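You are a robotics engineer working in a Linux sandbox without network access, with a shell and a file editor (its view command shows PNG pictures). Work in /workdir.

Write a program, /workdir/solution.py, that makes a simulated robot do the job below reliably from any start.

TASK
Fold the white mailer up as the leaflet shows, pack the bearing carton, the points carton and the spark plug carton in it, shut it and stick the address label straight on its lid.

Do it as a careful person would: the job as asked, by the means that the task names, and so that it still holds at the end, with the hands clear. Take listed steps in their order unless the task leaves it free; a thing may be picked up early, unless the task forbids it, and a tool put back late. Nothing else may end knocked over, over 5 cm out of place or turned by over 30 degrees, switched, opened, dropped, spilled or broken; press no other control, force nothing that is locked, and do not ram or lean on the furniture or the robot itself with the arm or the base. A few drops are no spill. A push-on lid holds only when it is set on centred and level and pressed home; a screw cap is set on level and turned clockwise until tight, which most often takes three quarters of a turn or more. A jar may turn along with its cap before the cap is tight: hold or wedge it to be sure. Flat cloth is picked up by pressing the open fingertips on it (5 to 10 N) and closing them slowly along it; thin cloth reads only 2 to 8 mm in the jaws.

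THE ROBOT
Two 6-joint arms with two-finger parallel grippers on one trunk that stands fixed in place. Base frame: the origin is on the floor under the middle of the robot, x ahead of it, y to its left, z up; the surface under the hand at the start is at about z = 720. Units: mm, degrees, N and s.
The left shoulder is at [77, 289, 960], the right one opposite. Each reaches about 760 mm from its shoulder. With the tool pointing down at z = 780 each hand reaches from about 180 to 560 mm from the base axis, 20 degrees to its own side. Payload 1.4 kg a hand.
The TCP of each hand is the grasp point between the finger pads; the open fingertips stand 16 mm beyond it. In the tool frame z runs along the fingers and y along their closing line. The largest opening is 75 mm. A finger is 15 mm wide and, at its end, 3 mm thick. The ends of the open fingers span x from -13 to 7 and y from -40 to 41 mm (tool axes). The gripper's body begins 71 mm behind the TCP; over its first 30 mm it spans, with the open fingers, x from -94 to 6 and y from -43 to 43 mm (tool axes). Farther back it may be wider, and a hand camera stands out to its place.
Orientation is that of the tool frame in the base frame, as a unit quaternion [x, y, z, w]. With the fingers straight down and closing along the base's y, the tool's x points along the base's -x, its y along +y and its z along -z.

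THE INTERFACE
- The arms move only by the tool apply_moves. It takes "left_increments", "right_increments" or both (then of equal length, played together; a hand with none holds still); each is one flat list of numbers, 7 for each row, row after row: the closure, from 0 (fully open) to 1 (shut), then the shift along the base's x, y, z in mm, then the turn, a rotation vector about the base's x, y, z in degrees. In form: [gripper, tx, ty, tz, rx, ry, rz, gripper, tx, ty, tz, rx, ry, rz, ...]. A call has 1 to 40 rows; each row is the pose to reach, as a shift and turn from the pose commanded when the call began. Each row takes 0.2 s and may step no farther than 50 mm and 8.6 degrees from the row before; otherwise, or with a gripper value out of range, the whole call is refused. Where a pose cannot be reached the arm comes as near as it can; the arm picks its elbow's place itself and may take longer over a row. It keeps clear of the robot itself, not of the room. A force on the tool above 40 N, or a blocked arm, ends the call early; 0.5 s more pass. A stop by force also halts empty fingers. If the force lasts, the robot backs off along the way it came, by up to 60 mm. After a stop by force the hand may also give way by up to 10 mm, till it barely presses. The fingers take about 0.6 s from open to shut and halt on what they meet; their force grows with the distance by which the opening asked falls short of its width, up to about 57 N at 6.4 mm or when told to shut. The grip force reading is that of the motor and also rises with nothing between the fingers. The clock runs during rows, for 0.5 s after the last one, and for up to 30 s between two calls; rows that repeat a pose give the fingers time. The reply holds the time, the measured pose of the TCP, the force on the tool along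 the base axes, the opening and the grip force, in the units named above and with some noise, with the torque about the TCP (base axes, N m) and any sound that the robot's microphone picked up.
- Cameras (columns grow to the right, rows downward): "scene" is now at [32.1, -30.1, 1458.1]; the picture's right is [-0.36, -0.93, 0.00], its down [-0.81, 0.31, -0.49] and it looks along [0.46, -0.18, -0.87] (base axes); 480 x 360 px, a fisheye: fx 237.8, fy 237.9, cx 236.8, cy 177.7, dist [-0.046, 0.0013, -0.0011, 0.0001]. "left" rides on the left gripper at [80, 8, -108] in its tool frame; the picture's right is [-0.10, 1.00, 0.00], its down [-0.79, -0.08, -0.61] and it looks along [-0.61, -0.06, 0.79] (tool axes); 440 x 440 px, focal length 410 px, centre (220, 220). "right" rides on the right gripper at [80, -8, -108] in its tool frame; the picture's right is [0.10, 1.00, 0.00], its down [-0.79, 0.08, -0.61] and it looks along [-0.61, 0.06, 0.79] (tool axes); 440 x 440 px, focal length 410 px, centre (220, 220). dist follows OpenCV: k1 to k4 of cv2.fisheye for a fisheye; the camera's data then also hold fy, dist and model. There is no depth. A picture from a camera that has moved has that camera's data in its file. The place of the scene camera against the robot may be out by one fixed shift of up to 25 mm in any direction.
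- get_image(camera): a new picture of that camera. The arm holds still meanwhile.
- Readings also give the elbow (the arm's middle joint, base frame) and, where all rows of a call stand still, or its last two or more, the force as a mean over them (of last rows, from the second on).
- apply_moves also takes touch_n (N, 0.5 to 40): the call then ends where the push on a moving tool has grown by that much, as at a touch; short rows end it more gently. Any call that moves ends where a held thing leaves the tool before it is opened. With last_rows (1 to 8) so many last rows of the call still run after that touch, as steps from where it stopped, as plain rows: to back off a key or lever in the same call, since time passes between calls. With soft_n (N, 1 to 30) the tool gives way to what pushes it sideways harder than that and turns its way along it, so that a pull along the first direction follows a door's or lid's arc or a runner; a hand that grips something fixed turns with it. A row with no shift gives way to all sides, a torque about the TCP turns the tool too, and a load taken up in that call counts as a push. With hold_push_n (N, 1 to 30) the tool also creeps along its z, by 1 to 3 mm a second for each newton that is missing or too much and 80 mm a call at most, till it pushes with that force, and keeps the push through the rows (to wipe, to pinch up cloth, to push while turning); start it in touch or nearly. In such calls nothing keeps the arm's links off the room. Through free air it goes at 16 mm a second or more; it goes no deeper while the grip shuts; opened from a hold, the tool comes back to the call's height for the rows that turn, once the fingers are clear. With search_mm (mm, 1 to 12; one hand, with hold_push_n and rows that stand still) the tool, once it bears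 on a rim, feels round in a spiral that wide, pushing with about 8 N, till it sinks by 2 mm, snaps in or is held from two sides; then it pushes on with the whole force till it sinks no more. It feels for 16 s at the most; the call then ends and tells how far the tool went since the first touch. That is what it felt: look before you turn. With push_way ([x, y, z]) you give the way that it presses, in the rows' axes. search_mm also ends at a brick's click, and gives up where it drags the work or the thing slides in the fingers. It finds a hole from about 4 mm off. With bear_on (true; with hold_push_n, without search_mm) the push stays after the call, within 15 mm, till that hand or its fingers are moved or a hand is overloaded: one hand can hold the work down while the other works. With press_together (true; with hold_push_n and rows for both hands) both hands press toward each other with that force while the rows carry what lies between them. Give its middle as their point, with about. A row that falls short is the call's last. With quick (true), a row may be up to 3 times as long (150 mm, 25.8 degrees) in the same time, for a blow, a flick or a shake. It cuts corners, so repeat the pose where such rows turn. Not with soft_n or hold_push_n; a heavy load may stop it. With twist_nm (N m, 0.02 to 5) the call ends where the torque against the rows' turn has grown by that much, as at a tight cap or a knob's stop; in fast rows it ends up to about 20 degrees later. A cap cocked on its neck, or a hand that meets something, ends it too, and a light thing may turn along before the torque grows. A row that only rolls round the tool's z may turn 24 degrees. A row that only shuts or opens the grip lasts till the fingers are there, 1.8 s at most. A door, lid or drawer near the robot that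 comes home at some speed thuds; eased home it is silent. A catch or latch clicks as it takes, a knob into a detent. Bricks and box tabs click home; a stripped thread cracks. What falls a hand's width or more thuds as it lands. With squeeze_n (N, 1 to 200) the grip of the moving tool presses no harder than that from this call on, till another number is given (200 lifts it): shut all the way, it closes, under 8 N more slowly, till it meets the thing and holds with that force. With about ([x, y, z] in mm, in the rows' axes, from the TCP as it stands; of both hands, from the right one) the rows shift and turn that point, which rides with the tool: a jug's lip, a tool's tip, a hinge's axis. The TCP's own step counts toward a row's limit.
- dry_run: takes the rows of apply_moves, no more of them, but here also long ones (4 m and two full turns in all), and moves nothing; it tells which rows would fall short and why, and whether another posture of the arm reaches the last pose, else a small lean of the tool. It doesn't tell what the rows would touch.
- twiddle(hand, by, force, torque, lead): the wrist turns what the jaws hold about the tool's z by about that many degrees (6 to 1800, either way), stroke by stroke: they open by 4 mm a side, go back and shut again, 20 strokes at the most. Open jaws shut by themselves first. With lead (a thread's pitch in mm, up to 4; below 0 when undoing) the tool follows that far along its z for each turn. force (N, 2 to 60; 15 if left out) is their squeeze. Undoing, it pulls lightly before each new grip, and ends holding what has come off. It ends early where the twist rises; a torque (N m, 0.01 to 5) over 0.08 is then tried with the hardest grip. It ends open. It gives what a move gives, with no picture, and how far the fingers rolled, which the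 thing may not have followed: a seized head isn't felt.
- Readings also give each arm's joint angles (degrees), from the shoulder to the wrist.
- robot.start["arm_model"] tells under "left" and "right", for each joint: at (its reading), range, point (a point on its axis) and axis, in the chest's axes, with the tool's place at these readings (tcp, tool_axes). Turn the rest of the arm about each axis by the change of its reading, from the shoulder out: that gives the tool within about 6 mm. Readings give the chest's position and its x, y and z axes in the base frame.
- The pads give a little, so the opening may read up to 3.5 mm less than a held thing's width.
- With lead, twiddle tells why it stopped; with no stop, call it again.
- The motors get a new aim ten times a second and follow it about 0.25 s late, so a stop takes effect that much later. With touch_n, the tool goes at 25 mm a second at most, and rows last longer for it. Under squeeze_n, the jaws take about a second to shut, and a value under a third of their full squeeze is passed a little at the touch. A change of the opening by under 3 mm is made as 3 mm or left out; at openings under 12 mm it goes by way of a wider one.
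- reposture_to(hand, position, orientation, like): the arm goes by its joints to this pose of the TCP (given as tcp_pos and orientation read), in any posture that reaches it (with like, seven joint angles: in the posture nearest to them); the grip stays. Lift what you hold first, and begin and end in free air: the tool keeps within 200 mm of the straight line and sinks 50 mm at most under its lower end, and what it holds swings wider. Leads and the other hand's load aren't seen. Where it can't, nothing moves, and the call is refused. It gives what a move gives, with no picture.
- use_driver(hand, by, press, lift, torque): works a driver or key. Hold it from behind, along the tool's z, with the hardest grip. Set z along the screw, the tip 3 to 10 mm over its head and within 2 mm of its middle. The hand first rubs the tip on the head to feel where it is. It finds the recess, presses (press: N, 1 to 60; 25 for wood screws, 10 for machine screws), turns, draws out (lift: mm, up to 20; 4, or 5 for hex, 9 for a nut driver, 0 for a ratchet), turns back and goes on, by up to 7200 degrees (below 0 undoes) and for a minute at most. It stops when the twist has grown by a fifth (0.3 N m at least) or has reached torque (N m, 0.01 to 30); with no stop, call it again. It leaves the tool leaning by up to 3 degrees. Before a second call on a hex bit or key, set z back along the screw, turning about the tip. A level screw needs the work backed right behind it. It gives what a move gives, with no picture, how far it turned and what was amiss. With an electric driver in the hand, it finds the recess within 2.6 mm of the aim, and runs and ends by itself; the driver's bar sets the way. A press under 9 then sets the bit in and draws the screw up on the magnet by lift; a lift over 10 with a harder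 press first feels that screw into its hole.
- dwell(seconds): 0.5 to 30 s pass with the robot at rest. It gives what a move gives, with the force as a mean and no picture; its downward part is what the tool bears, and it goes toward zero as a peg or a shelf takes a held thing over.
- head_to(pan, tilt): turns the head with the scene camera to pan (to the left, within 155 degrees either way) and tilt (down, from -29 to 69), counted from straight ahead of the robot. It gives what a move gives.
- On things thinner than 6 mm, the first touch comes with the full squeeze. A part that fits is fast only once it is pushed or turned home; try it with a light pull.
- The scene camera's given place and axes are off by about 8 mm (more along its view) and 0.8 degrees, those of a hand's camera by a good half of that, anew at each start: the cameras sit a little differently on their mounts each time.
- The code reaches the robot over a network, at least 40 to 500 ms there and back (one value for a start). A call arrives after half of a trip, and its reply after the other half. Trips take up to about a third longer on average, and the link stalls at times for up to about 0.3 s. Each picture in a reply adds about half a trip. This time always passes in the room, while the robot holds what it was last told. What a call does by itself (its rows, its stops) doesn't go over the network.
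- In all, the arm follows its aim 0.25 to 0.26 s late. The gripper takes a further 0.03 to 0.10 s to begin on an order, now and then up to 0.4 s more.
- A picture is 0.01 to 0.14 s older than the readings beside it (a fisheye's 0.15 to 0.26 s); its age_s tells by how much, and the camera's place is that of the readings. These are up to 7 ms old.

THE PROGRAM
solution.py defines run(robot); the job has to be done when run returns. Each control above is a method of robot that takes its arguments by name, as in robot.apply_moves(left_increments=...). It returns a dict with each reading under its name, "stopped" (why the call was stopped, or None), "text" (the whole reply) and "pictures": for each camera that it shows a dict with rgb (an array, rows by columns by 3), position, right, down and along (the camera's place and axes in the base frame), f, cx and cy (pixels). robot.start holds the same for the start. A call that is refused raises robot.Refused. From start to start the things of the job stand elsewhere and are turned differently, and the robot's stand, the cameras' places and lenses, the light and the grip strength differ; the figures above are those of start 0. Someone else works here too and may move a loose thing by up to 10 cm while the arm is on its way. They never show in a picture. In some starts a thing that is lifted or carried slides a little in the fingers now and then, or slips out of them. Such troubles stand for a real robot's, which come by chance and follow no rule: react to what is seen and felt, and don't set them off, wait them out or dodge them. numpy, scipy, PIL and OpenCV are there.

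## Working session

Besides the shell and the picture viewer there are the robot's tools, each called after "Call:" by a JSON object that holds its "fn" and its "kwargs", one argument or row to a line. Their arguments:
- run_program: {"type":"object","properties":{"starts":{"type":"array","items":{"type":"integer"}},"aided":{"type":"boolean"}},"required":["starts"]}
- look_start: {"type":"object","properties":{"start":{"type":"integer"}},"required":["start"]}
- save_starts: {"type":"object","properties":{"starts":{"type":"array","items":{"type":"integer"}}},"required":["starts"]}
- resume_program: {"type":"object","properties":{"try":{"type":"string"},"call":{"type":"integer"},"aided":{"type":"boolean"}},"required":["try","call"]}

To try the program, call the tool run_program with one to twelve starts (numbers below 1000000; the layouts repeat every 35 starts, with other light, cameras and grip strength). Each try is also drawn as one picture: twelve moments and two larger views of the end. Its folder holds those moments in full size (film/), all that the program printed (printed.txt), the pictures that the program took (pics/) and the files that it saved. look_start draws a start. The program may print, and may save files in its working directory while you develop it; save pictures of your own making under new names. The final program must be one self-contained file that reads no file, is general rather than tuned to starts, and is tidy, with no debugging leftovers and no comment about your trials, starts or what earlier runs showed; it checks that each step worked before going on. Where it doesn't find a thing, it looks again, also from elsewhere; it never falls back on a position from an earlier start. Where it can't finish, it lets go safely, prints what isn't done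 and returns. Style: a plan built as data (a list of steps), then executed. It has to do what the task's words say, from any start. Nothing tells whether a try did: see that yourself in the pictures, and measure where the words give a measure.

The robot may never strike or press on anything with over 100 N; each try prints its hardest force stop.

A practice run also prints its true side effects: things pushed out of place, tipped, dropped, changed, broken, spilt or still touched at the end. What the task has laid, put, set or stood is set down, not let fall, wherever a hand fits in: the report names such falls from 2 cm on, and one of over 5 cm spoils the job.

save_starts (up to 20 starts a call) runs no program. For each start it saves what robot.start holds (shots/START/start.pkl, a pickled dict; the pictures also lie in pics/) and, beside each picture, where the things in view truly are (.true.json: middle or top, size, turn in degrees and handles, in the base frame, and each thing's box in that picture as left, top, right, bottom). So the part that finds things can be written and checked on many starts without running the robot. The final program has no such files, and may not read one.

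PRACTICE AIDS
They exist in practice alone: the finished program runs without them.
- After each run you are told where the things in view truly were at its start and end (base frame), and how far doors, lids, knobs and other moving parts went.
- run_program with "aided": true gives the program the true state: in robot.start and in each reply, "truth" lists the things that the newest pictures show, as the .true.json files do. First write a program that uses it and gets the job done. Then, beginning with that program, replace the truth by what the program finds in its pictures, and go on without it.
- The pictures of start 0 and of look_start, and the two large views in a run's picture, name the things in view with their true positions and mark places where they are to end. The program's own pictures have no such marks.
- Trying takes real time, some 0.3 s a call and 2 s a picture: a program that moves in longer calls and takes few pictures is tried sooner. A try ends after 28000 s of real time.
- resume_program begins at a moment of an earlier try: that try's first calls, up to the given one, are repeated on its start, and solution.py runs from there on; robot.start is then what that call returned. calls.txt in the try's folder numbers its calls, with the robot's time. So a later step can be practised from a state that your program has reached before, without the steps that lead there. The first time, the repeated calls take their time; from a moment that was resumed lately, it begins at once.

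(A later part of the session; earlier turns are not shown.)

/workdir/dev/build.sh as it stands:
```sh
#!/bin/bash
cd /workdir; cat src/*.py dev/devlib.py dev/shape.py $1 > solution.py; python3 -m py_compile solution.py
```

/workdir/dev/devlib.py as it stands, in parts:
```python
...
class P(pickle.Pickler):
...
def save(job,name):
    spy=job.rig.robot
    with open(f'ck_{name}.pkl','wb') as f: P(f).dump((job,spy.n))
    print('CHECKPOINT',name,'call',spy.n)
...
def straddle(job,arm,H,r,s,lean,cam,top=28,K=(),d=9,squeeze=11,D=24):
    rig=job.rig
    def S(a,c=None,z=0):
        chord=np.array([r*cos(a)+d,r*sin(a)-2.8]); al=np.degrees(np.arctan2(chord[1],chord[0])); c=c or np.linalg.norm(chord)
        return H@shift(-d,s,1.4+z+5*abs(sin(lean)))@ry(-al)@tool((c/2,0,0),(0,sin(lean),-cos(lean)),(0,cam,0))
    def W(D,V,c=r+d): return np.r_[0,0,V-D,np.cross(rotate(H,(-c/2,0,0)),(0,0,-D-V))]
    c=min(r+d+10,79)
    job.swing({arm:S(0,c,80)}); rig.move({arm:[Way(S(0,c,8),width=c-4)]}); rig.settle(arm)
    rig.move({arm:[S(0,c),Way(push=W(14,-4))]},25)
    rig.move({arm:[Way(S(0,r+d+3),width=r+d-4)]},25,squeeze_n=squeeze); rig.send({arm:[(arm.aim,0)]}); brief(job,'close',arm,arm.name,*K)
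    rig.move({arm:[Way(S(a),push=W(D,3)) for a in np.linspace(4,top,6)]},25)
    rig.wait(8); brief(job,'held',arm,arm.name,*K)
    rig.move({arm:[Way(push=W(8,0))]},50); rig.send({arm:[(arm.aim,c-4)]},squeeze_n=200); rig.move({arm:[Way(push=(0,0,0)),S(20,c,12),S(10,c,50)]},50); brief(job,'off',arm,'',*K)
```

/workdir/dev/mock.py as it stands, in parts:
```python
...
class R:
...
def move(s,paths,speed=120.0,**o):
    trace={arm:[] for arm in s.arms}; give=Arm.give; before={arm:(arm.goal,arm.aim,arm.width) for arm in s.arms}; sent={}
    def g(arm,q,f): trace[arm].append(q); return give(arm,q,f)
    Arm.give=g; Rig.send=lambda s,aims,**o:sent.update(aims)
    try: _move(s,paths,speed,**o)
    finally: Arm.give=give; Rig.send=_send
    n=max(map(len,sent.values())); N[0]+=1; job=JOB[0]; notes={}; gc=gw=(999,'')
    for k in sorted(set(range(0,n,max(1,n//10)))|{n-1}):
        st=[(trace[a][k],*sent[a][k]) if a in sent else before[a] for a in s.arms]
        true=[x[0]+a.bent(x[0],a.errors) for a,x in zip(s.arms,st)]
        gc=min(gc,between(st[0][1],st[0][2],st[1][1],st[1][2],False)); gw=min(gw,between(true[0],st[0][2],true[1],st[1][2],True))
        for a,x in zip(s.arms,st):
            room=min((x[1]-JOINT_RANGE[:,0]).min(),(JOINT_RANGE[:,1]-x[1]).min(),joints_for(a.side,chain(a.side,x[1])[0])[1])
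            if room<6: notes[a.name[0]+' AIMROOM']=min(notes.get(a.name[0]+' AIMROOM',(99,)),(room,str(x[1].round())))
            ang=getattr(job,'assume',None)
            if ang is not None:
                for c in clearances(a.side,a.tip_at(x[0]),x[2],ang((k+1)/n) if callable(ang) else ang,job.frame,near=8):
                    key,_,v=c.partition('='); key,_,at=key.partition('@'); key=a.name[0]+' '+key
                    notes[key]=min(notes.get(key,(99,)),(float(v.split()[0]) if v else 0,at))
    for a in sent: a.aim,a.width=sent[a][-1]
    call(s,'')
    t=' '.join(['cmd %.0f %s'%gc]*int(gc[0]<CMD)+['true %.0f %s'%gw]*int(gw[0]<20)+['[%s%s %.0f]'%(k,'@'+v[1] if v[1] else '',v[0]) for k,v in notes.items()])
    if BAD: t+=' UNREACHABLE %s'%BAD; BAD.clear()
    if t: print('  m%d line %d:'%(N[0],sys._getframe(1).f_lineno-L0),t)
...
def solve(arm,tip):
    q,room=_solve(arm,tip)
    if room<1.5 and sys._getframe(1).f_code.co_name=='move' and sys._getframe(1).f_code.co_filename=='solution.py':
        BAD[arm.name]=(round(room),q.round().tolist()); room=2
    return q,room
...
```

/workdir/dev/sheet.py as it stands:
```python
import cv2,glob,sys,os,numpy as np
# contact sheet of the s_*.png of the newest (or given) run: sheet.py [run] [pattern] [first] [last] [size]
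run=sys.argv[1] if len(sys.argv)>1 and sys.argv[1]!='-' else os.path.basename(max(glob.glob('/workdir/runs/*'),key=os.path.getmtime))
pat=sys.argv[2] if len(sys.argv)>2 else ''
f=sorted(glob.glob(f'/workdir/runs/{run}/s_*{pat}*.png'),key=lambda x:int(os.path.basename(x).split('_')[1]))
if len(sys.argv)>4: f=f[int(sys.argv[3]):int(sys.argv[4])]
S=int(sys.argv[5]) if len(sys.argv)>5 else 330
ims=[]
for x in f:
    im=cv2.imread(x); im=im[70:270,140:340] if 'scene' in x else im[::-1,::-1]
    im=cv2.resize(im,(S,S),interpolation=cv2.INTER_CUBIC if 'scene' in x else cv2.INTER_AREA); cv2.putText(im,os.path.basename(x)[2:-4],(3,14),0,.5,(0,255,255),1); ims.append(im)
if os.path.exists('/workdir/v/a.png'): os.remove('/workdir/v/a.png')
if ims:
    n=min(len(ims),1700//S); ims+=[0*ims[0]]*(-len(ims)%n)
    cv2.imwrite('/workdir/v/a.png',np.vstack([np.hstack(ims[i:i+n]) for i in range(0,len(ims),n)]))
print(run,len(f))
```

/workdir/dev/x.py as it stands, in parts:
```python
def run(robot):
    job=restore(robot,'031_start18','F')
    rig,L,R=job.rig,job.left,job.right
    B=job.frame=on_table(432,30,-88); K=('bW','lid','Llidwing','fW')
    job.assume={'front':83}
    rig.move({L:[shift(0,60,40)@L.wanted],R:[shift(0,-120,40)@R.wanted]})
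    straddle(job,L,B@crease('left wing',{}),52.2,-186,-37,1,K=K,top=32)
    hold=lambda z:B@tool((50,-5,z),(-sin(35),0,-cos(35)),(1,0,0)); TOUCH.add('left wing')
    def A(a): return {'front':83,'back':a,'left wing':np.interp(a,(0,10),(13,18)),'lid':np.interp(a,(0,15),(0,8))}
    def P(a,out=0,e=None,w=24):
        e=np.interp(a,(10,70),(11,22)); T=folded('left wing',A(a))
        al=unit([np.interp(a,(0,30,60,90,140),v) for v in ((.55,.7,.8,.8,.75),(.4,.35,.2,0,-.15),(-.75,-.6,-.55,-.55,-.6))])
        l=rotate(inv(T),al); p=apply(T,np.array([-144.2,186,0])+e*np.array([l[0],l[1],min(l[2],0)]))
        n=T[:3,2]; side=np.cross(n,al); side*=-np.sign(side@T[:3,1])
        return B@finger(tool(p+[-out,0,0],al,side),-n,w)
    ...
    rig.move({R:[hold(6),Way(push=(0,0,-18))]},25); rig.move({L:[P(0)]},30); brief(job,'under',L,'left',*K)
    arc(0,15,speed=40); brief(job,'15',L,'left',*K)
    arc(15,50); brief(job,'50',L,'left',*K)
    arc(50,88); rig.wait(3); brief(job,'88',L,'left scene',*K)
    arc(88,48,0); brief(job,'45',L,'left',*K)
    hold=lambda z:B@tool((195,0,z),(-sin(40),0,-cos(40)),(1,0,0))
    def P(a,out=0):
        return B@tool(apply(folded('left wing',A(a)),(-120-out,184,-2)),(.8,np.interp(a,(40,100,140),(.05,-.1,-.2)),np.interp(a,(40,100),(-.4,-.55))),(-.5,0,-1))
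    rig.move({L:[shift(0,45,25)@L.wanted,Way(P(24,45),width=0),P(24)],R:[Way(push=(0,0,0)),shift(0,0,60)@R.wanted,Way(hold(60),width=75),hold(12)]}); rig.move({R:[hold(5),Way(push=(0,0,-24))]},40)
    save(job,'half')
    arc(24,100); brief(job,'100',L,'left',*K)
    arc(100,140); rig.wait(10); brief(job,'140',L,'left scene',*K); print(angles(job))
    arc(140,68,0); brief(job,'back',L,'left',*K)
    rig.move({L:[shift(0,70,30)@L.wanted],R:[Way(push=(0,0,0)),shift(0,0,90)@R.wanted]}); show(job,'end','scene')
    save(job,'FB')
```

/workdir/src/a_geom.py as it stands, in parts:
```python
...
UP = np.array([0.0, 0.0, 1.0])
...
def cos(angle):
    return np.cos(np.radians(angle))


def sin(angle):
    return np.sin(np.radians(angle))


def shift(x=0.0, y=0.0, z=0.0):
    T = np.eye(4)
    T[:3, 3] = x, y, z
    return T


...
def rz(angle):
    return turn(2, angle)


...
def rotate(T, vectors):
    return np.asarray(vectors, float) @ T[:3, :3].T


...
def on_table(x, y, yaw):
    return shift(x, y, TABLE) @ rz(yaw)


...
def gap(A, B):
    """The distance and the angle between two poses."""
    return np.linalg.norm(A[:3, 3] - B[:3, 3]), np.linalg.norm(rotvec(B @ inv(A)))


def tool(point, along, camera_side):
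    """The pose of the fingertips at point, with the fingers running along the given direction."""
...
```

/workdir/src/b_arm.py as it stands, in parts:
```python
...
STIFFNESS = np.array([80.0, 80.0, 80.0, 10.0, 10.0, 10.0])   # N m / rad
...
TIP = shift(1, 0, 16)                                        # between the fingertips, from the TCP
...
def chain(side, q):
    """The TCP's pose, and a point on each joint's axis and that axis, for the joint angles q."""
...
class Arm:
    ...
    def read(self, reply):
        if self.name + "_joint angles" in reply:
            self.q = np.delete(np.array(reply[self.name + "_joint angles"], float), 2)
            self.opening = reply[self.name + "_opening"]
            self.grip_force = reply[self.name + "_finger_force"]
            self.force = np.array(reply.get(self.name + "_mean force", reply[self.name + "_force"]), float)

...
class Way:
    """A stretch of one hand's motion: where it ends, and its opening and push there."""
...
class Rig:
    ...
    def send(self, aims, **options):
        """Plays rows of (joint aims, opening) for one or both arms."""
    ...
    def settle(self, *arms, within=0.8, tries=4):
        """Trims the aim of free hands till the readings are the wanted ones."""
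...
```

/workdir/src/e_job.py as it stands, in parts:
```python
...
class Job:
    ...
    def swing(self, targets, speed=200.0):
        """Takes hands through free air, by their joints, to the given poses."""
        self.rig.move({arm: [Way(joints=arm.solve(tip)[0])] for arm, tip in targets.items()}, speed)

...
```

Call:
{"fn": "resume_program", "kwargs": {
  "try": "031_start18",
  "call": 128,
  "aided": true
}}

```text
start 18: the program crashed; ended at 259 s after 3 calls; force stops 1, the hardest at 40 N; side effects: pk bearing is still touched; picture: runs/032_start18/film.png
truly, at the start (base frame, mm): white mailer middle [434.0, 31.0, 721.0], turned -88.0 degrees; bearing carton middle [612.0, 225.0, 729.0], turned 66.0 degrees; white mailer inside top [438.0, 31.0, 723.0], turned -88.0 degrees; points carton middle [446.0, -271.0, 730.0], turned -70.0 degrees; spark plug carton middle [565.0, 334.0, 732.0], turned -166.0 degrees; address label middle [598.0, -321.0, 795.0], turned -72.0 degrees; white mailer right front ear middle [347.0, -100.0, 721.0], turned to -0.0 degrees (shut 90.0, open 0.0); white mailer front wall middle [342.0, 28.0, 721.0], turned to 0.0 degrees (shut 90.0, open 0.0); white mailer right outer wall middle [438.0, -103.0, 721.0], turned to 0.0 degrees (shut 90.0, open 0.0); white mailer right wall top middle [439.0, -137.0, 721.0], turned to 0.0 degrees (shut 90.0, open 0.0); white mailer right inner wall middle [440.0, -171.0, 721.0], turned to 0.0 degrees (shut 90.0, open 0.0); white mailer left front ear middle [339.0, 155.0, 721.0], turned to -0.0 degrees (shut 90.0, open 0.0); white mailer right back ear middle [529.0, -94.0, 721.0], turned to 0.0 degrees (shut 90.0, open 0.0); white mailer left inner wall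 middle [428.0, 232.0, 721.0], turned to 0.0 degrees (shut 90.0, open 0.0); white mailer back wall middle [526.0, 33.0, 721.0], turned to -0.0 degrees (shut 90.0, open 0.0); white mailer left outer wall middle [430.0, 164.0, 721.0], turned to 0.0 degrees (shut 90.0, open 0.0)
truly, at the end (base frame, mm): white mailer middle [432.0, 30.0, 722.0], turned -88.0 degrees; bearing carton middle [615.0, 225.0, 729.0], turned 67.0 degrees; white mailer inside top [436.0, 30.0, 723.0], turned -88.0 degrees; points carton middle [446.0, -271.0, 730.0], turned -70.0 degrees; spark plug carton middle [565.0, 334.0, 732.0], turned -166.0 degrees; address label middle [598.0, -321.0, 795.0], turned -72.0 degrees; white mailer left lid wing middle [611.0, 151.0, 722.0], turned to 0.0 degrees (shut 90.0, open 0.0); white mailer left back ear middle [518.0, 161.0, 722.0], turned to 0.0 degrees (shut 90.0, open 0.0); white mailer lid middle [614.0, 37.0, 722.0], turned to 0.0 degrees (shut 90.0, open 0.0); white mailer right wall top middle [438.0, -138.0, 722.0], turned to 0.0 degrees (shut 90.0, open 0.0); white mailer right back ear middle [527.0, -94.0, 722.0], turned to 0.0 degrees (shut 90.0, open 0.0); white mailer right inner wall middle [439.0, -171.0, 722.0], turned to 0.0 degrees (shut 90.0, open 0.0); white mailer right outer wall middle [437.0, -104.0, 722.0], turned to 0.0 degrees (shut 90.0, open 0.0); white mailer back wall middle [524.0, 33.0, 722.0], turned to -0.0 degrees (shut 90.0, open 0.0); white mailer tuck flap middle [701.0, 40.0, 722.0], turned to -0.0 degrees (shut 90.0, open 0.0); white mailer right front ear middle [371.0, -100.0, 750.0], turned to -1.0 degrees (shut 90.0, open 0.0)
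truly, parts that move: white mailer right front ear turns from 90 (shut) to 0 (open) degrees: -0 at the start, -9.2 to -0 on the way, -1 at the end; white mailer front wall turns from 90 (shut) to 0 (open) degrees: 0 at the start, 0 to 139.2 on the way, 82.7 at the end; white mailer right outer wall turns from 90 (shut) to 0 (open) degrees: 0 at the start, 0 to 0 on the way, 0 at the end; white mailer right wall top turns from 90 (shut) to 0 (open) degrees: 0 at the start, 0 to 0 on the way, 0 at the end; white mailer right inner wall turns from 90 (shut) to 0 (open) degrees: 0 at the start, 0 to 0 on the way, 0 at the end; white mailer left front ear turns from 90 (shut) to 0 (open) degrees: -0 at the start, -9.2 to -0 on the way, -1 at the end; white mailer right back ear turns from 90 (shut) to 0 (open) degrees: 0 at the start, 0 to 0 on the way, 0 at the end; white mailer left inner wall turns from 90 (shut) to 0 (open) degrees: 0 at the start, 0 to 0 on the way, 0 at the end
   [131] STOP stopped in row 3 (left hand): the force on the tool passed its limit at 40 N (the readings are from after the stop); the commanded pose is now the measured one
Traceback (most recent call last):
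  File "solution.py", line 845, in run
    straddle(job,L,B@crease('left wing',{}),52.2,-186,-37,1,K=K,top=32)
    ~~~~~~~~^^^^^^^^^^^^^^^^^^^^^^^^^^^^^^^^^^^^^^^^^^^^^^^^^^^^^^^^^^^
  File "solution.py", line 785, in straddle
    job.swing({arm:S(0,c,80)}); rig.move({arm:[Way(S(0,c,8),width=c-4)]}); rig.settle(arm)
                                ~~~~~~~~^^^^^^^^^^^^^^^^^^^^^^^^^^^^^^^^^
  File "solution.py", line 312, in move
    self.send(aims, **options)
    ~~~~~~~~~^^^^^^^^^^^^^^^^^
  File "solution.py", line 283, in send
    raise Failed("a move was cut short: %s" % (reply["stopped"] or "out of reach"))
<run_path>.Failed: a move was cut short: stopped in row 3 (left hand): the force on the tool passed its limit at 40 N (the readings are from after the stop); the commanded pose is now the measured one
```

```bash
cd /workdir; cat >> dev/devlib.py <<'E'
def quick_carry(job,arm,src,dst,width,z=6):
    rig=job.rig; best=None
    for k in (0,90,180,270):
        for lean in (0,15,30,40):
            G=rz(k)@tool((0,0,z+5*sin(lean)),(sin(lean),0,-cos(lean)),(-1,0,0)); room=min(arm.solve(P@shift(z=h)@G)[1] for P in (src,dst) for h in (0,80))-lean/3
            if best is None or room>best[0]: best=room,G
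    G=best[1]; job.swing({arm:src@shift(z=90)@G}); rig.move({arm:[Way(src@shift(z=30)@G,width=75)]}); rig.settle(arm); rig.move({arm:[src@G]},60)
    rig.send({arm:[(arm.aim,0)]},squeeze_n=8); rig.move({arm:[src@shift(z=60)@G,dst@shift(z=60)@G,dst@shift(z=10)@G]}); rig.move({arm:[dst@G]},30); rig.send({arm:[(arm.aim,75)]},squeeze_n=200); rig.move({arm:[dst@shift(z=90)@G]})
E
python3 - <<'E'
s=open('dev/x.py').read()
s=s.replace("    straddle(job","    quick_carry(job,L,on_table(612,225,66),on_table(400,440,40),52); save(job,'clear')\n    straddle(job")
open('dev/x.py','w').write(s)
E
dev/build.sh dev/x.py; python3 dev/mock.py 40 2>&1 | cut -c1-250 | head -3
```

```text
-- close
-- held
-- off
```

Call:
{"fn": "resume_program", "kwargs": {
  "try": "031_start18",
  "call": 128,
  "aided": true
}}

```text
start 18: the program crashed; ended at 298 s after 27 calls; force stops 0; side effects: pk mailer lid is still touched; pk mailer left dust is still touched; picture: runs/033_start18/film.png
truly, at the start (base frame, mm): white mailer middle [434.0, 31.0, 721.0], turned -88.0 degrees; bearing carton middle [612.0, 225.0, 729.0], turned 66.0 degrees; white mailer inside top [438.0, 31.0, 723.0], turned -88.0 degrees; points carton middle [446.0, -271.0, 730.0], turned -70.0 degrees; spark plug carton middle [565.0, 334.0, 732.0], turned -166.0 degrees; address label middle [598.0, -321.0, 795.0], turned -72.0 degrees; white mailer right front ear middle [347.0, -100.0, 721.0], turned to -0.0 degrees (shut 90.0, open 0.0); white mailer front wall middle [342.0, 28.0, 721.0], turned to 0.0 degrees (shut 90.0, open 0.0); white mailer right outer wall middle [438.0, -103.0, 721.0], turned to 0.0 degrees (shut 90.0, open 0.0); white mailer right wall top middle [439.0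, -137.0, 721.0], turned to 0.0 degrees (shut 90.0, open 0.0); white mailer right inner wall middle [440.0, -171.0, 721.0], turned to 0.0 degrees (shut 90.0, open 0.0); white mailer left front ear middle [339.0, 155.0, 721.0], turned to -0.0 degrees (shut 90.0, open 0.0); white mailer right back ear middle [529.0, -94.0, 721.0], turned to 0.0 degrees (shut 90.0, open 0.0); white mailer left inner wall middle [428.0, 232.0, 721.0], turned to 0.0 degrees (shut 90.0, open 0.0); white mailer back wall middle [526.0, 33.0, 721.0], turned to -0.0 degrees (shut 90.0, open 0.0); white mailer left outer wall middle [430.0, 164.0, 721.0], turned to 0.0 degrees (shut 90.0, open 0.0)
truly, at the end (base frame, mm): white mailer middle [432.0, 30.0, 722.0], turned -88.0 degrees; bearing carton middle [394.0, 445.0, 729.0], turned 40.0 degrees; white mailer inside top [436.0, 30.0, 723.0], turned -88.0 degrees; points carton middle [446.0, -271.0, 730.0], turned -70.0 degrees; spark plug carton middle [565.0, 334.0, 732.0], turned -166.0 degrees; address label middle [598.0, -321.0, 795.0], turned -72.0 degrees; white mailer left lid wing middle [611.0, 151.0, 722.0], turned to 0.0 degrees (shut 90.0, open 0.0); white mailer left back ear middle [518.0, 161.0, 722.0], turned to 0.0 degrees (shut 90.0, open 0.0); white mailer lid middle [614.0, 37.0, 721.0], turned to 0.0 degrees (shut 90.0, open 0.0); white mailer back wall middle [524.0, 33.0, 722.0], turned to -0.0 degrees (shut 90.0, open 0.0); white mailer tuck flap middle [701.0, 40.0, 722.0], turned to 0.0 degrees (shut 90.0, open 0.0); white mailer right wall top middle [438.0, -138.0, 722.0], turned to 0.0 degrees (shut 90.0, open 0.0); white mailer right back ear middle [527.0, -94.0, 722.0], turned to 0.0 degrees (shut 90.0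, open 0.0); white mailer right inner wall middle [439.0, -171.0, 722.0], turned to 0.0 degrees (shut 90.0, open 0.0); white mailer right outer wall middle [437.0, -104.0, 722.0], turned to -0.0 degrees (shut 90.0, open 0.0); white mailer right front ear middle [371.0, -100.0, 750.0], turned to -1.0 degrees (shut 90.0, open 0.0)
truly, parts that move: white mailer right front ear turns from 90 (shut) to 0 (open) degrees: -0 at the start, -1 to -0 on the way, -1 at the end; white mailer front wall turns from 90 (shut) to 0 (open) degrees: 0 at the start, 0 to 82.7 on the way, 82.7 at the end; white mailer right outer wall turns from 90 (shut) to 0 (open) degrees: 0 at the start, 0 to 0 on the way, -0 at the end; white mailer right wall top turns from 90 (shut) to 0 (open) degrees: 0 at the start, 0 to 0 on the way, 0 at the end; white mailer right inner wall turns from 90 (shut) to 0 (open) degrees: 0 at the start, 0 to 0 on the way, 0 at the end; white mailer left front ear turns from 90 (shut) to 0 (open) degrees: -0 at the start, -1 to -0 on the way, -1 at the end; white mailer right back ear turns from 90 (shut) to 0 (open) degrees: 0 at the start, 0 to 0 on the way, 0 at the end; white mailer left inner wall turns from 90 (shut) to 0 (open) degrees: 0 at the start, 0 to 0 on the way, 0 at the end
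CHECKPOINT clear call 144
   [155] STOP stopped in row 12 (left hand): the arm was blocked (hand on something outside); the commanded pose is now the measured one
Traceback (most recent call last):
  File "solution.py", line 854, in run
    straddle(job,L,B@crease('left wing',{}),52.2,-186,-37,1,K=K,top=32)
    ~~~~~~~~^^^^^^^^^^^^^^^^^^^^^^^^^^^^^^^^^^^^^^^^^^^^^^^^^^^^^^^^^^^
  File "solution.py", line 786, in straddle
    rig.move({arm:[S(0,c),Way(push=W(14,-4))]},25)
    ~~~~~~~~^^^^^^^^^^^^^^^^^^^^^^^^^^^^^^^^^^^^^^
  File "solution.py", line 312, in move
    self.send(aims, **options)
    ~~~~~~~~~^^^^^^^^^^^^^^^^^
  File "solution.py", line 283, in send
    raise Failed("a move was cut short: %s" % (reply["stopped"] or "out of reach"))
<run_path>.Failed: a move was cut short: stopped in row 12 (left hand): the arm was blocked (hand on something outside); the commanded pose is now the measured one
```

```bash
cd /workdir; tail -4 runs/033_start18/calls.txt | cut -c1-300; python3 - <<'E'
import numpy as np,glob
exec(open('src/a_geom.py').read()+open('src/b_arm.py').read())
np.set_printoptions(precision=1,suppress=True,linewidth=200)
rows=[]
for f in glob.glob('runs/0[23]*/log.txt'):
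    for l in np.loadtxt(f,ndmin=2):
        s=int(l[0]); a,q=l[1:7],l[7:13]; rows.append((*gap(chain(s,a)[0],chain(s,q)[0]),*np.abs(a-q),np.linalg.norm(l[13:16])))
rows=np.array(rows); print(rows.max(0))
l=np.loadtxt('runs/033_start18/log.txt')[-2]; q=l[7:13]
T,P,A=chain(1,q); F=np.array([0,0,-18.]); tq=(A*np.cross((T@TIP)[:3,3]-P,F)).sum(1)/1000; d=np.degrees(tq/STIFFNESS); print(q,tq,d,gap(chain(1,q+d)[0],T))
E
```

```text
152 292.5 s apply_moves
153 293.6 s dwell
154 294.6 s apply_moves
155 298.2 s apply_moves
[134.3  21.9   2.4   8.1   4.6  11.4  11.1   3.   29.1]
[ 16.4  61.2  71.9  13.3 101.8  13.7] [ 0.  10.   5.8  1.9 -0.4  0. ] [ 0.   7.2  4.2 10.8 -2.3  0.2] (np.float64(139.68046226032808), np.float64(22.212139030140484))
```

View /workdir/runs/033_start18/film.png

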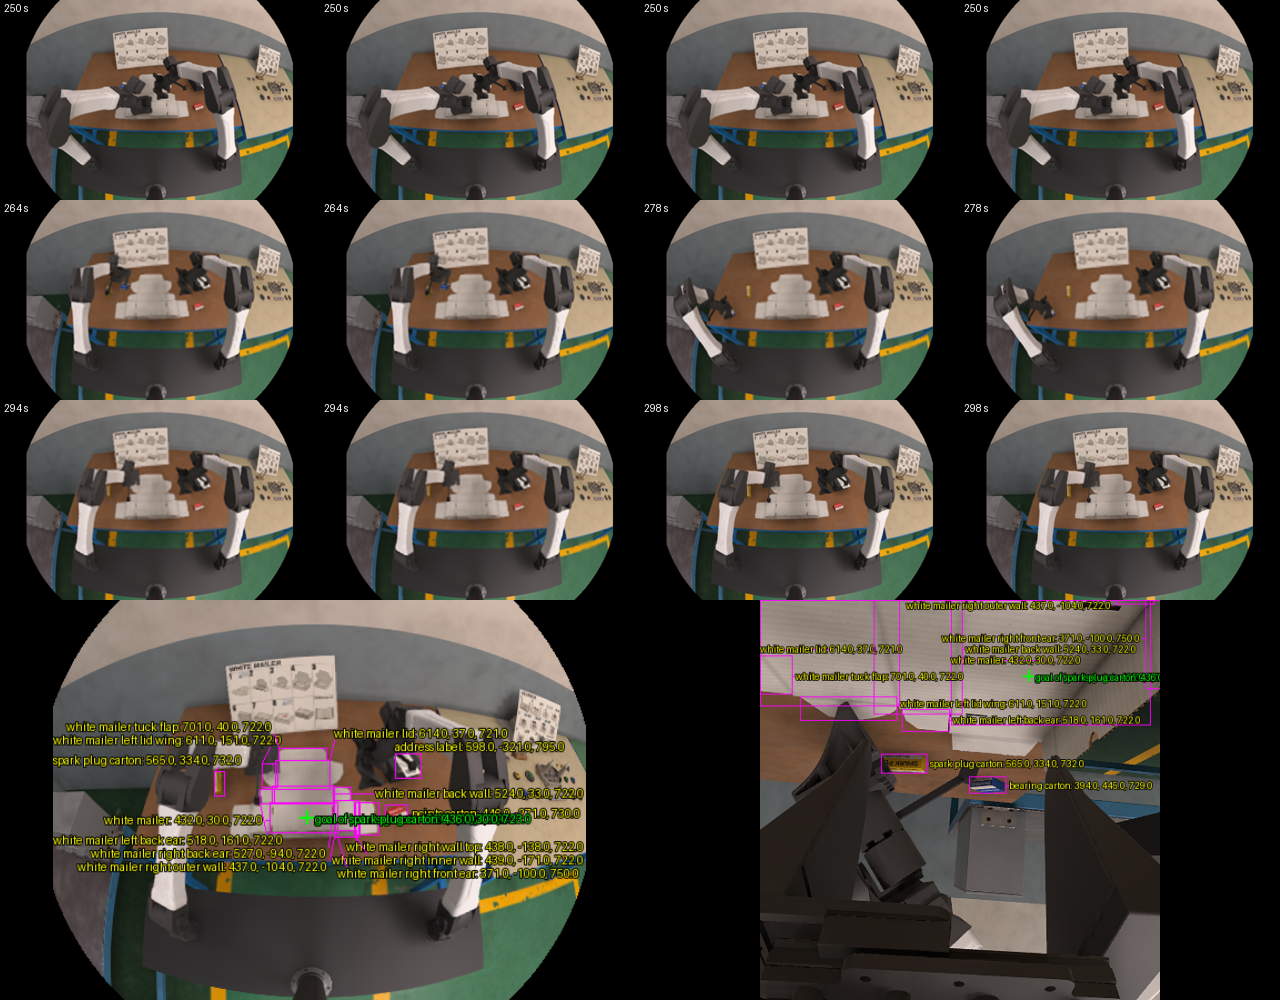

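```bash
cd /workdir; python3 - <<'E'
s=open('dev/mock.py').read()
s=s.replace("            ang=getattr","            dq=np.abs(x[1]-x[0]).max(); dp=gap(chain(a.side,x[1])[0],chain(a.side,x[0])[0])[0]\n            if dq>11 or dp>140: notes[a.name[0]+' LOAD']=min(notes.get(a.name[0]+' LOAD',(99,)),(-dq,'%.0fmm'%dp))\n            ang=getattr")
open('dev/mock.py','w').write(s)
s=open('dev/devlib.py').read()
s=s.replace("def W(D,V,c=r+d): return np.r_[0,0,V-D,np.cross(rotate(H,(-c/2,0,0)),(0,0,-D-V))]","def W(D,V,c=r+d):\n        f=rotate(H,(0,(D-V)*sin(lean/3.5),-D)); return np.r_[f+V*UP,np.cross(rotate(H,(-c/2,0,0)),f-V*UP)]")
s=s.replace("W(14,-4)","W(D/2,-D/6)")
open('dev/devlib.py','w').write(s)
s=open('dev/x.py').read()
s=s.replace("'031_start18','F'","'033_start18','clear'").replace("    quick_carry(job,L,on_table(612,225,66),on_table(400,440,40),52); save(job,'clear')\n","").replace("    rig.move({L:[shift(0,60,40)@L.wanted],R:[shift(0,-120,40)@R.wanted]})\n","").replace("top=32","top=32,squeeze=8,D=18").replace("(0,0,-24)","(0,0,-20)")
open('dev/x.py','w').write(s)
E
dev/build.sh dev/x.py; python3 dev/mock.py 40 2>&1 | cut -c1-250 | grep 'LOAD\|REACH'
```

```text
(no output)
```

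Call:
{"fn": "resume_program", "kwargs": {
  "try": "033_start18",
  "call": 144,
  "aided": true
}}

```text
start 18: the program ran to its end; ended at 418 s after 67 calls; force stops 0; side effects: none; picture: runs/034_start18/film.png
truly, at the start (base frame, mm): white mailer middle [434.0, 31.0, 721.0], turned -88.0 degrees; bearing carton middle [612.0, 225.0, 729.0], turned 66.0 degrees; white mailer inside top [438.0, 31.0, 723.0], turned -88.0 degrees; points carton middle [446.0, -271.0, 730.0], turned -70.0 degrees; spark plug carton middle [565.0, 334.0, 732.0], turned -166.0 degrees; address label middle [598.0, -321.0, 795.0], turned -72.0 degrees; white mailer right front ear middle [347.0, -100.0, 721.0], turned to -0.0 degrees (shut 90.0, open 0.0); white mailer front wall middle [342.0, 28.0, 721.0], turned to 0.0 degrees (shut 90.0, open 0.0); white mailer right outer wall middle [438.0, -103.0, 721.0], turned to 0.0 degrees (shut 90.0, open 0.0); white mailer right wall top middle [439.0, -137.0, 721.0], turned to 0.0 degrees (shut 90.0, open 0.0); white mailer right inner wall middle [440.0, -171.0, 721.0], turned to 0.0 degrees (shut 90.0, open 0.0); white mailer left front ear middle [339.0, 155.0, 721.0], turned to -0.0 degrees (shut 90.0, open 0.0); white mailer right back ear middle [529.0, -94.0, 721.0], turned to 0.0 degrees (shut 90.0, open 0.0); white mailer left inner wall middle [428.0, 232.0, 721.0], turned to 0.0 degrees (shut 90.0, open 0.0); white mailer back wall middle [526.0, 33.0, 721.0], turned to -0.0 degrees (shut 90.0, open 0.0); white mailer left outer wall middle [430.0, 164.0, 721.0], turned to 0.0 degrees (shut 90.0, open 0.0)
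truly, at the end (base frame, mm): white mailer middle [434.0, 32.0, 722.0], turned -87.0 degrees; bearing carton middle [394.0, 445.0, 729.0], turned 40.0 degrees; white mailer inside top [438.0, 33.0, 723.0], turned -87.0 degrees; points carton middle [446.0, -271.0, 730.0], turned -70.0 degrees; spark plug carton middle [565.0, 334.0, 732.0], turned -166.0 degrees; address label middle [598.0, -321.0, 795.0], turned -72.0 degrees; white mailer right inner wall middle [443.0, -169.0, 722.0], turned to 0.1 degrees (shut 90.0, open 0.0); white mailer right wall top middle [442.0, -135.0, 722.0], turned to -0.1 degrees (shut 90.0, open 0.0); white mailer right outer wall middle [440.0, -101.0, 722.0], turned to -0.0 degrees (shut 90.0, open 0.0); white mailer right front ear middle [374.0, -98.0, 750.0], turned to -1.0 degrees (shut 90.0, open 0.0); white mailer right back ear middle [530.0, -90.0, 722.0], turned to 0.0 degrees (shut 90.0, open 0.0); white mailer left back ear middle [518.0, 164.0, 722.0], turned to 0.0 degrees (shut 90.0, open 0.0); white mailer left inner wall middle [424.0, 233.0, 722.0], turned to -0.0 degrees (shut 90.0, open 0.0); white mailer left wall top middle [426.0, 200.0, 722.0], turned to -0.0 degrees (shut 90.0, open 0.0); white mailer left lid wing middle [612.0, 155.0, 726.0], turned to 12.3 degrees (shut 90.0, open 0.0); white mailer left outer wall middle [427.0, 166.0, 722.0], turned to 0.0 degrees (shut 90.0, open 0.0)
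truly, parts that move: white mailer right front ear turns from 90 (shut) to 0 (open) degrees: -0 at the start, -1 to -0 on the way, -1 at the end; white mailer front wall turns from 90 (shut) to 0 (open) degrees: 0 at the start, 0 to 82.7 on the way, 82.6 at the end; white mailer right outer wall turns from 90 (shut) to 0 (open) degrees: 0 at the start, 0 to 0 on the way, -0 at the end; white mailer right wall top turns from 90 (shut) to 0 (open) degrees: 0 at the start, -0.1 to 0 on the way, -0.1 at the end; white mailer right inner wall turns from 90 (shut) to 0 (open) degrees: 0 at the start, 0 to 0.1 on the way, 0.1 at the end; white mailer left front ear turns from 90 (shut) to 0 (open) degrees: -0 at the start, -1 to -0 on the way, -1 at the end; white mailer right back ear turns from 90 (shut) to 0 (open) degrees: 0 at the start, 0 to 0 on the way, 0 at the end; white mailer left inner wall turns from 90 (shut) to 0 (open) degrees: 0 at the start, 0 to 0 on the way, -0 at the end
[159] close l [-116.   188.8    7.5] F[-1.4 -5.2 15.1] w49 g6 bW=0 Llidwing=0 lid=0
[163] held l [-112.4  190.3   21. ] F[-0.7 -3.2 16.1] w47 g10 bW=0 Llidwing=28 lid=0
[167] off l [-120.   182.4   50.5] F[ 1.4  2.3 -0.8] w67 g0 bW=0 Llidwing=10 lid=0
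[181] under l [-129.7  196.1   14.2] F[-0.5 -1.3  0.4] w24 g0 bW=0 fW=83 Llidwing=11 lid=0
[184] 15 l [-121.4  176.7   60.8] F[-0.1  3.7 -1.3] w24 g0 bW=0 fW=83 Llidwing=12 lid=0
[187] 50 l [-117.9  104.4  101.6] F[ 0.1  2.1 -1.1] w24 g0 bW=0 fW=83 Llidwing=12
[192] 88 l [-125.9   17.5  105.7] F[-0.2  2.1 -1.1] w24 g0 bW=0 fW=83
[195] 45 l [-121.4  117.4  102.4] F[ 0.  -2.4  0.7] w24 g0 bW=0 fW=83 Llidwing=12
CHECKPOINT half call 197
[200] 100 l [-121.    10.3  110.9] F[-0.7  2.6 -0.7] w0 g42
[205] 140 l [-124.9  -54.4   59.7] F[-0.  -0.1  0.6] w0 g43 fW=83
fW=83 LbE=0 LfE=-1 LinW=0 LoutW=0 LWtop=0 RbE=0 RfE=-1 RinW=0 RoutW=0 RWtop=0 | [434, 32, 722] yaw -87 tilt 0
[208] back l [-120.1   95.9  118. ] F[ 0.2 -1.3  0.3] w0 g43 Llidwing=12
[211] end l [-189.    97.   150.6] F[ 1.2 -3.4  0. ] w0 r [197.4  -0.3  93.6] F[-0.1 -0.1 -1.1] w75 | LbE=0 LinW=0 Llidwing=12 LoutW=0 LWtop=0 RbE=0 RfE=-1 RinW=0 RoutW=0 RWtop=0 | [434, 32, 722] yaw -87 tilt 0
CHECKPOINT FB call 211
```

```bash
cd /workdir; python3 dev/sheet.py - 'left' 0 4 400
```

```text
034_start18 4
```

View /workdir/v/a.png

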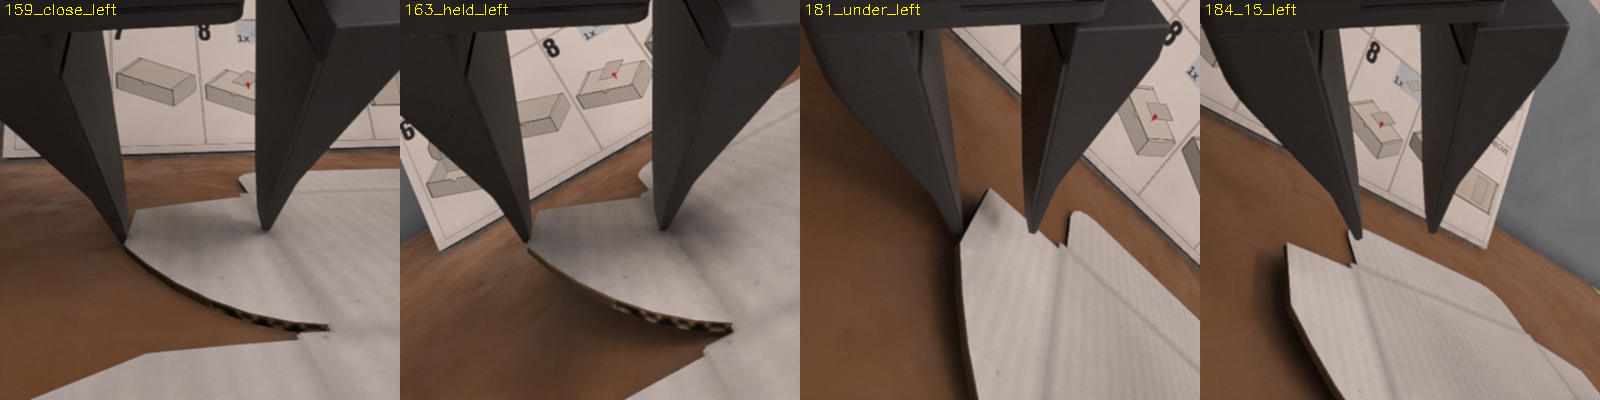

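```bash
cd /workdir; python3 - <<'E'
s=open('dev/x.py').read()
s=s.replace("-186,-37,1,K=K,top=32","-186,-38,1,K=K,top=48")
s=s.replace("np.interp(a,(0,10),(13,18))","np.interp(a,(0,10),(20,29))")
s=s.replace("e=np.interp(a,(10,70),(11,22))","e=np.interp(a,(0,70),(20,22))")
s=s.replace("((.55,.7,.8,.8,.75),(.4,.35,.2,0,-.15),(-.75,-.6,-.55,-.55,-.6))","((.6,.75,.8,.8,.75),(.35,.3,.2,0,-.15),(-.72,-.55,-.5,-.55,-.6))")
s=s.replace("out=16","out=22")
open('dev/x.py','w').write(s)
s=open('dev/devlib.py').read()
s=s.replace("S(20,c,12),S(10,c,50)","S(top*.75,c,12),S(top/3,c,50)")
open('dev/devlib.py','w').write(s)
E
dev/build.sh dev/x.py; python3 dev/mock.py 40 2>&1 | cut -c1-250 | grep -v '^--'
```

```text
  m5 line -58: [l AIMROOM@[ 29.  94.  25.  51. 132.   4.] 3]
  m6 line -56: [l AIMROOM@[ 29.  92.  24.  50. 137.   4.] 2]
  m7 line -56: [l AIMROOM@[ 30.  88.  22.  50. 143.   3.] 1]
  m12 line 18: [l left wing:f1@21 -1]
  m13 line 18: [l left wing:f1@27 -1]
  m15 line 18: [l left wing:f1@30 -1]
  m16 line 29: [l left wing:f1@21 -1] [l left wing:f2@53 3]
  m17 line 29: [l left wing:f2@53 3]
  m18 line 18: [l left wing:f2@22 -1] [l left wing:f1@24 -1]

  m20 line 18: [l left wing:f2@23 -1]
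  m21 line 34: [l left wing:f2@22 -0]
```

Call:
{"fn": "resume_program", "kwargs": {
  "try": "033_start18",
  "call": 144,
  "aided": true
}}

```text
start 18: the program ran to its end; ended at 424 s after 68 calls; force stops 0; side effects: none; picture: runs/035_start18/film.png
truly, at the start (base frame, mm): white mailer middle [434.0, 31.0, 721.0], turned -88.0 degrees; bearing carton middle [612.0, 225.0, 729.0], turned 66.0 degrees; white mailer inside top [438.0, 31.0, 723.0], turned -88.0 degrees; points carton middle [446.0, -271.0, 730.0], turned -70.0 degrees; spark plug carton middle [565.0, 334.0, 732.0], turned -166.0 degrees; address label middle [598.0, -321.0, 795.0], turned -72.0 degrees; white mailer right front ear middle [347.0, -100.0, 721.0], turned to -0.0 degrees (shut 90.0, open 0.0); white mailer front wall middle [342.0, 28.0, 721.0], turned to 0.0 degrees (shut 90.0, open 0.0); white mailer right outer wall middle [438.0, -103.0, 721.0], turned to 0.0 degrees (shut 90.0, open 0.0); white mailer right wall top middle [439.0, -137.0, 721.0], turned to 0.0 degrees (shut 90.0, open 0.0); white mailer right inner wall middle [440.0, -171.0, 721.0], turned to 0.0 degrees (shut 90.0, open 0.0); white mailer left front ear middle [339.0, 155.0, 721.0], turned to -0.0 degrees (shut 90.0, open 0.0); white mailer right back ear middle [529.0, -94.0, 721.0], turned to 0.0 degrees (shut 90.0, open 0.0); white mailer left inner wall middle [428.0, 232.0, 721.0], turned to 0.0 degrees (shut 90.0, open 0.0); white mailer back wall middle [526.0, 33.0, 721.0], turned to -0.0 degrees (shut 90.0, open 0.0); white mailer left outer wall middle [430.0, 164.0, 721.0], turned to 0.0 degrees (shut 90.0, open 0.0)
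truly, at the end (base frame, mm): white mailer middle [426.0, 32.0, 722.0], turned -85.0 degrees; bearing carton middle [394.0, 445.0, 729.0], turned 40.0 degrees; white mailer inside top [430.0, 32.0, 723.0], turned -85.0 degrees; points carton middle [446.0, -271.0, 730.0], turned -70.0 degrees; spark plug carton middle [565.0, 334.0, 732.0], turned -166.0 degrees; address label middle [598.0, -321.0, 795.0], turned -72.0 degrees; white mailer right inner wall middle [444.0, -168.0, 722.0], turned to 0.1 degrees (shut 90.0, open 0.0); white mailer right wall top middle [441.0, -135.0, 722.0], turned to -0.1 degrees (shut 90.0, open 0.0); white mailer right outer wall middle [438.0, -102.0, 722.0], turned to -0.0 degrees (shut 90.0, open 0.0); white mailer right front ear middle [372.0, -101.0, 750.0], turned to -1.0 degrees (shut 90.0, open 0.0); white mailer right back ear middle [528.0, -87.0, 722.0], turned to -0.0 degrees (shut 90.0, open 0.0); white mailer left back ear middle [506.0, 167.0, 722.0], turned to 0.0 degrees (shut 90.0, open 0.0); white mailer left lid wing middle [600.0, 160.0, 730.0], turned to 22.5 degrees (shut 90.0, open 0.0); white mailer left inner wall middle [409.0, 232.0, 722.0], turned to -0.0 degrees (shut 90.0, open 0.0); white mailer left wall top middle [412.0, 199.0, 722.0], turned to 0.0 degrees (shut 90.0, open 0.0); white mailer left outer wall middle [415.0, 165.0, 722.0], turned to 0.0 degrees (shut 90.0, open 0.0)
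truly, parts that move: white mailer right front ear turns from 90 (shut) to 0 (open) degrees: -0 at the start, -1 to -0 on the way, -1 at the end; white mailer front wall turns from 90 (shut) to 0 (open) degrees: 0 at the start, 0 to 82.7 on the way, 82.6 at the end; white mailer right outer wall turns from 90 (shut) to 0 (open) degrees: 0 at the start, 0 to 0 on the way, -0 at the end; white mailer right wall top turns from 90 (shut) to 0 (open) degrees: 0 at the start, -0.1 to 0 on the way, -0.1 at the end; white mailer right inner wall turns from 90 (shut) to 0 (open) degrees: 0 at the start, 0 to 0.1 on the way, 0.1 at the end; white mailer left front ear turns from 90 (shut) to 0 (open) degrees: -0 at the start, -1 to -0 on the way, -1 at the end; white mailer right back ear turns from 90 (shut) to 0 (open) degrees: 0 at the start, 0 to 0 on the way, -0 at the end; white mailer left inner wall turns from 90 (shut) to 0 (open) degrees: 0 at the start, 0 to 0 on the way, -0 at the end
[159] close l [-115.6  188.1    8.2] F[-1.6 -4.4 15.4] w50 g8 bW=0 Llidwing=0 lid=0
[164] held l [-106.9  193.7   28.3] F[-0.2 -0.6 15.8] w42 g6 bW=0 Llidwing=41 lid=0
[168] off l [-118.9  181.9   54.3] F[ 0.7  1.6 -0.7] w67 g0 bW=0 Llidwing=19 lid=0
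[182] under l [-124.1  196.    12.1] F[-0.5  0.7  0.3] w24 g0 bW=0 fW=83 Llidwing=20 lid=0
[185] 15 l [-116.6  173.3   56.6] F[-0.8  4.6 -2.2] w24 g1 bW=10 fW=83 Llidwing=38 lid=6
[188] 50 l [-110.8  100.   109.8] F[-0.1  2.5 -0.7] w24 g0 bW=0 fW=83 Llidwing=22
[193] 88 l [-122.6    8.3  107.6] F[-0.6  1.8 -0.5] w24 g0 bW=0 fW=83
[196] 45 l [-113.8  109.8  107.1] F[ 0.3 -2.4  0.4] w24 g0 bW=0 fW=83 Llidwing=22
CHECKPOINT half call 198
[201] 100 l [-119.3    4.7  109.4] F[-0.4  2.4 -0.5] w0 g42
[206] 140 l [-121.9  -58.3   54.7] F[-0.  -0.1  0.2] w0 g42 fW=83
fW=83 LfE=-1 LinW=0 LoutW=0 LWtop=0 RbE=0 RfE=-1 RinW=0 RoutW=0 RWtop=0 | [426, 32, 722] yaw -85 tilt 0
[209] back l [-118.3   90.5  119.5] F[ 0.2 -1.4  0. ] w0 g42 Llidwing=22
[212] end l [-189.4   90.8  150.7] F[ 1.2 -2.9 -0.3] w0 r [196.6   0.8  93.6] F[-0.  0. -1.] w75 | LbE=0 LinW=0 Llidwing=22 LoutW=0 LWtop=0 RbE=0 RfE=-1 RinW=0 RoutW=0 RWtop=0 | [426, 32, 722] yaw -85 tilt 0
CHECKPOINT FB call 212
```

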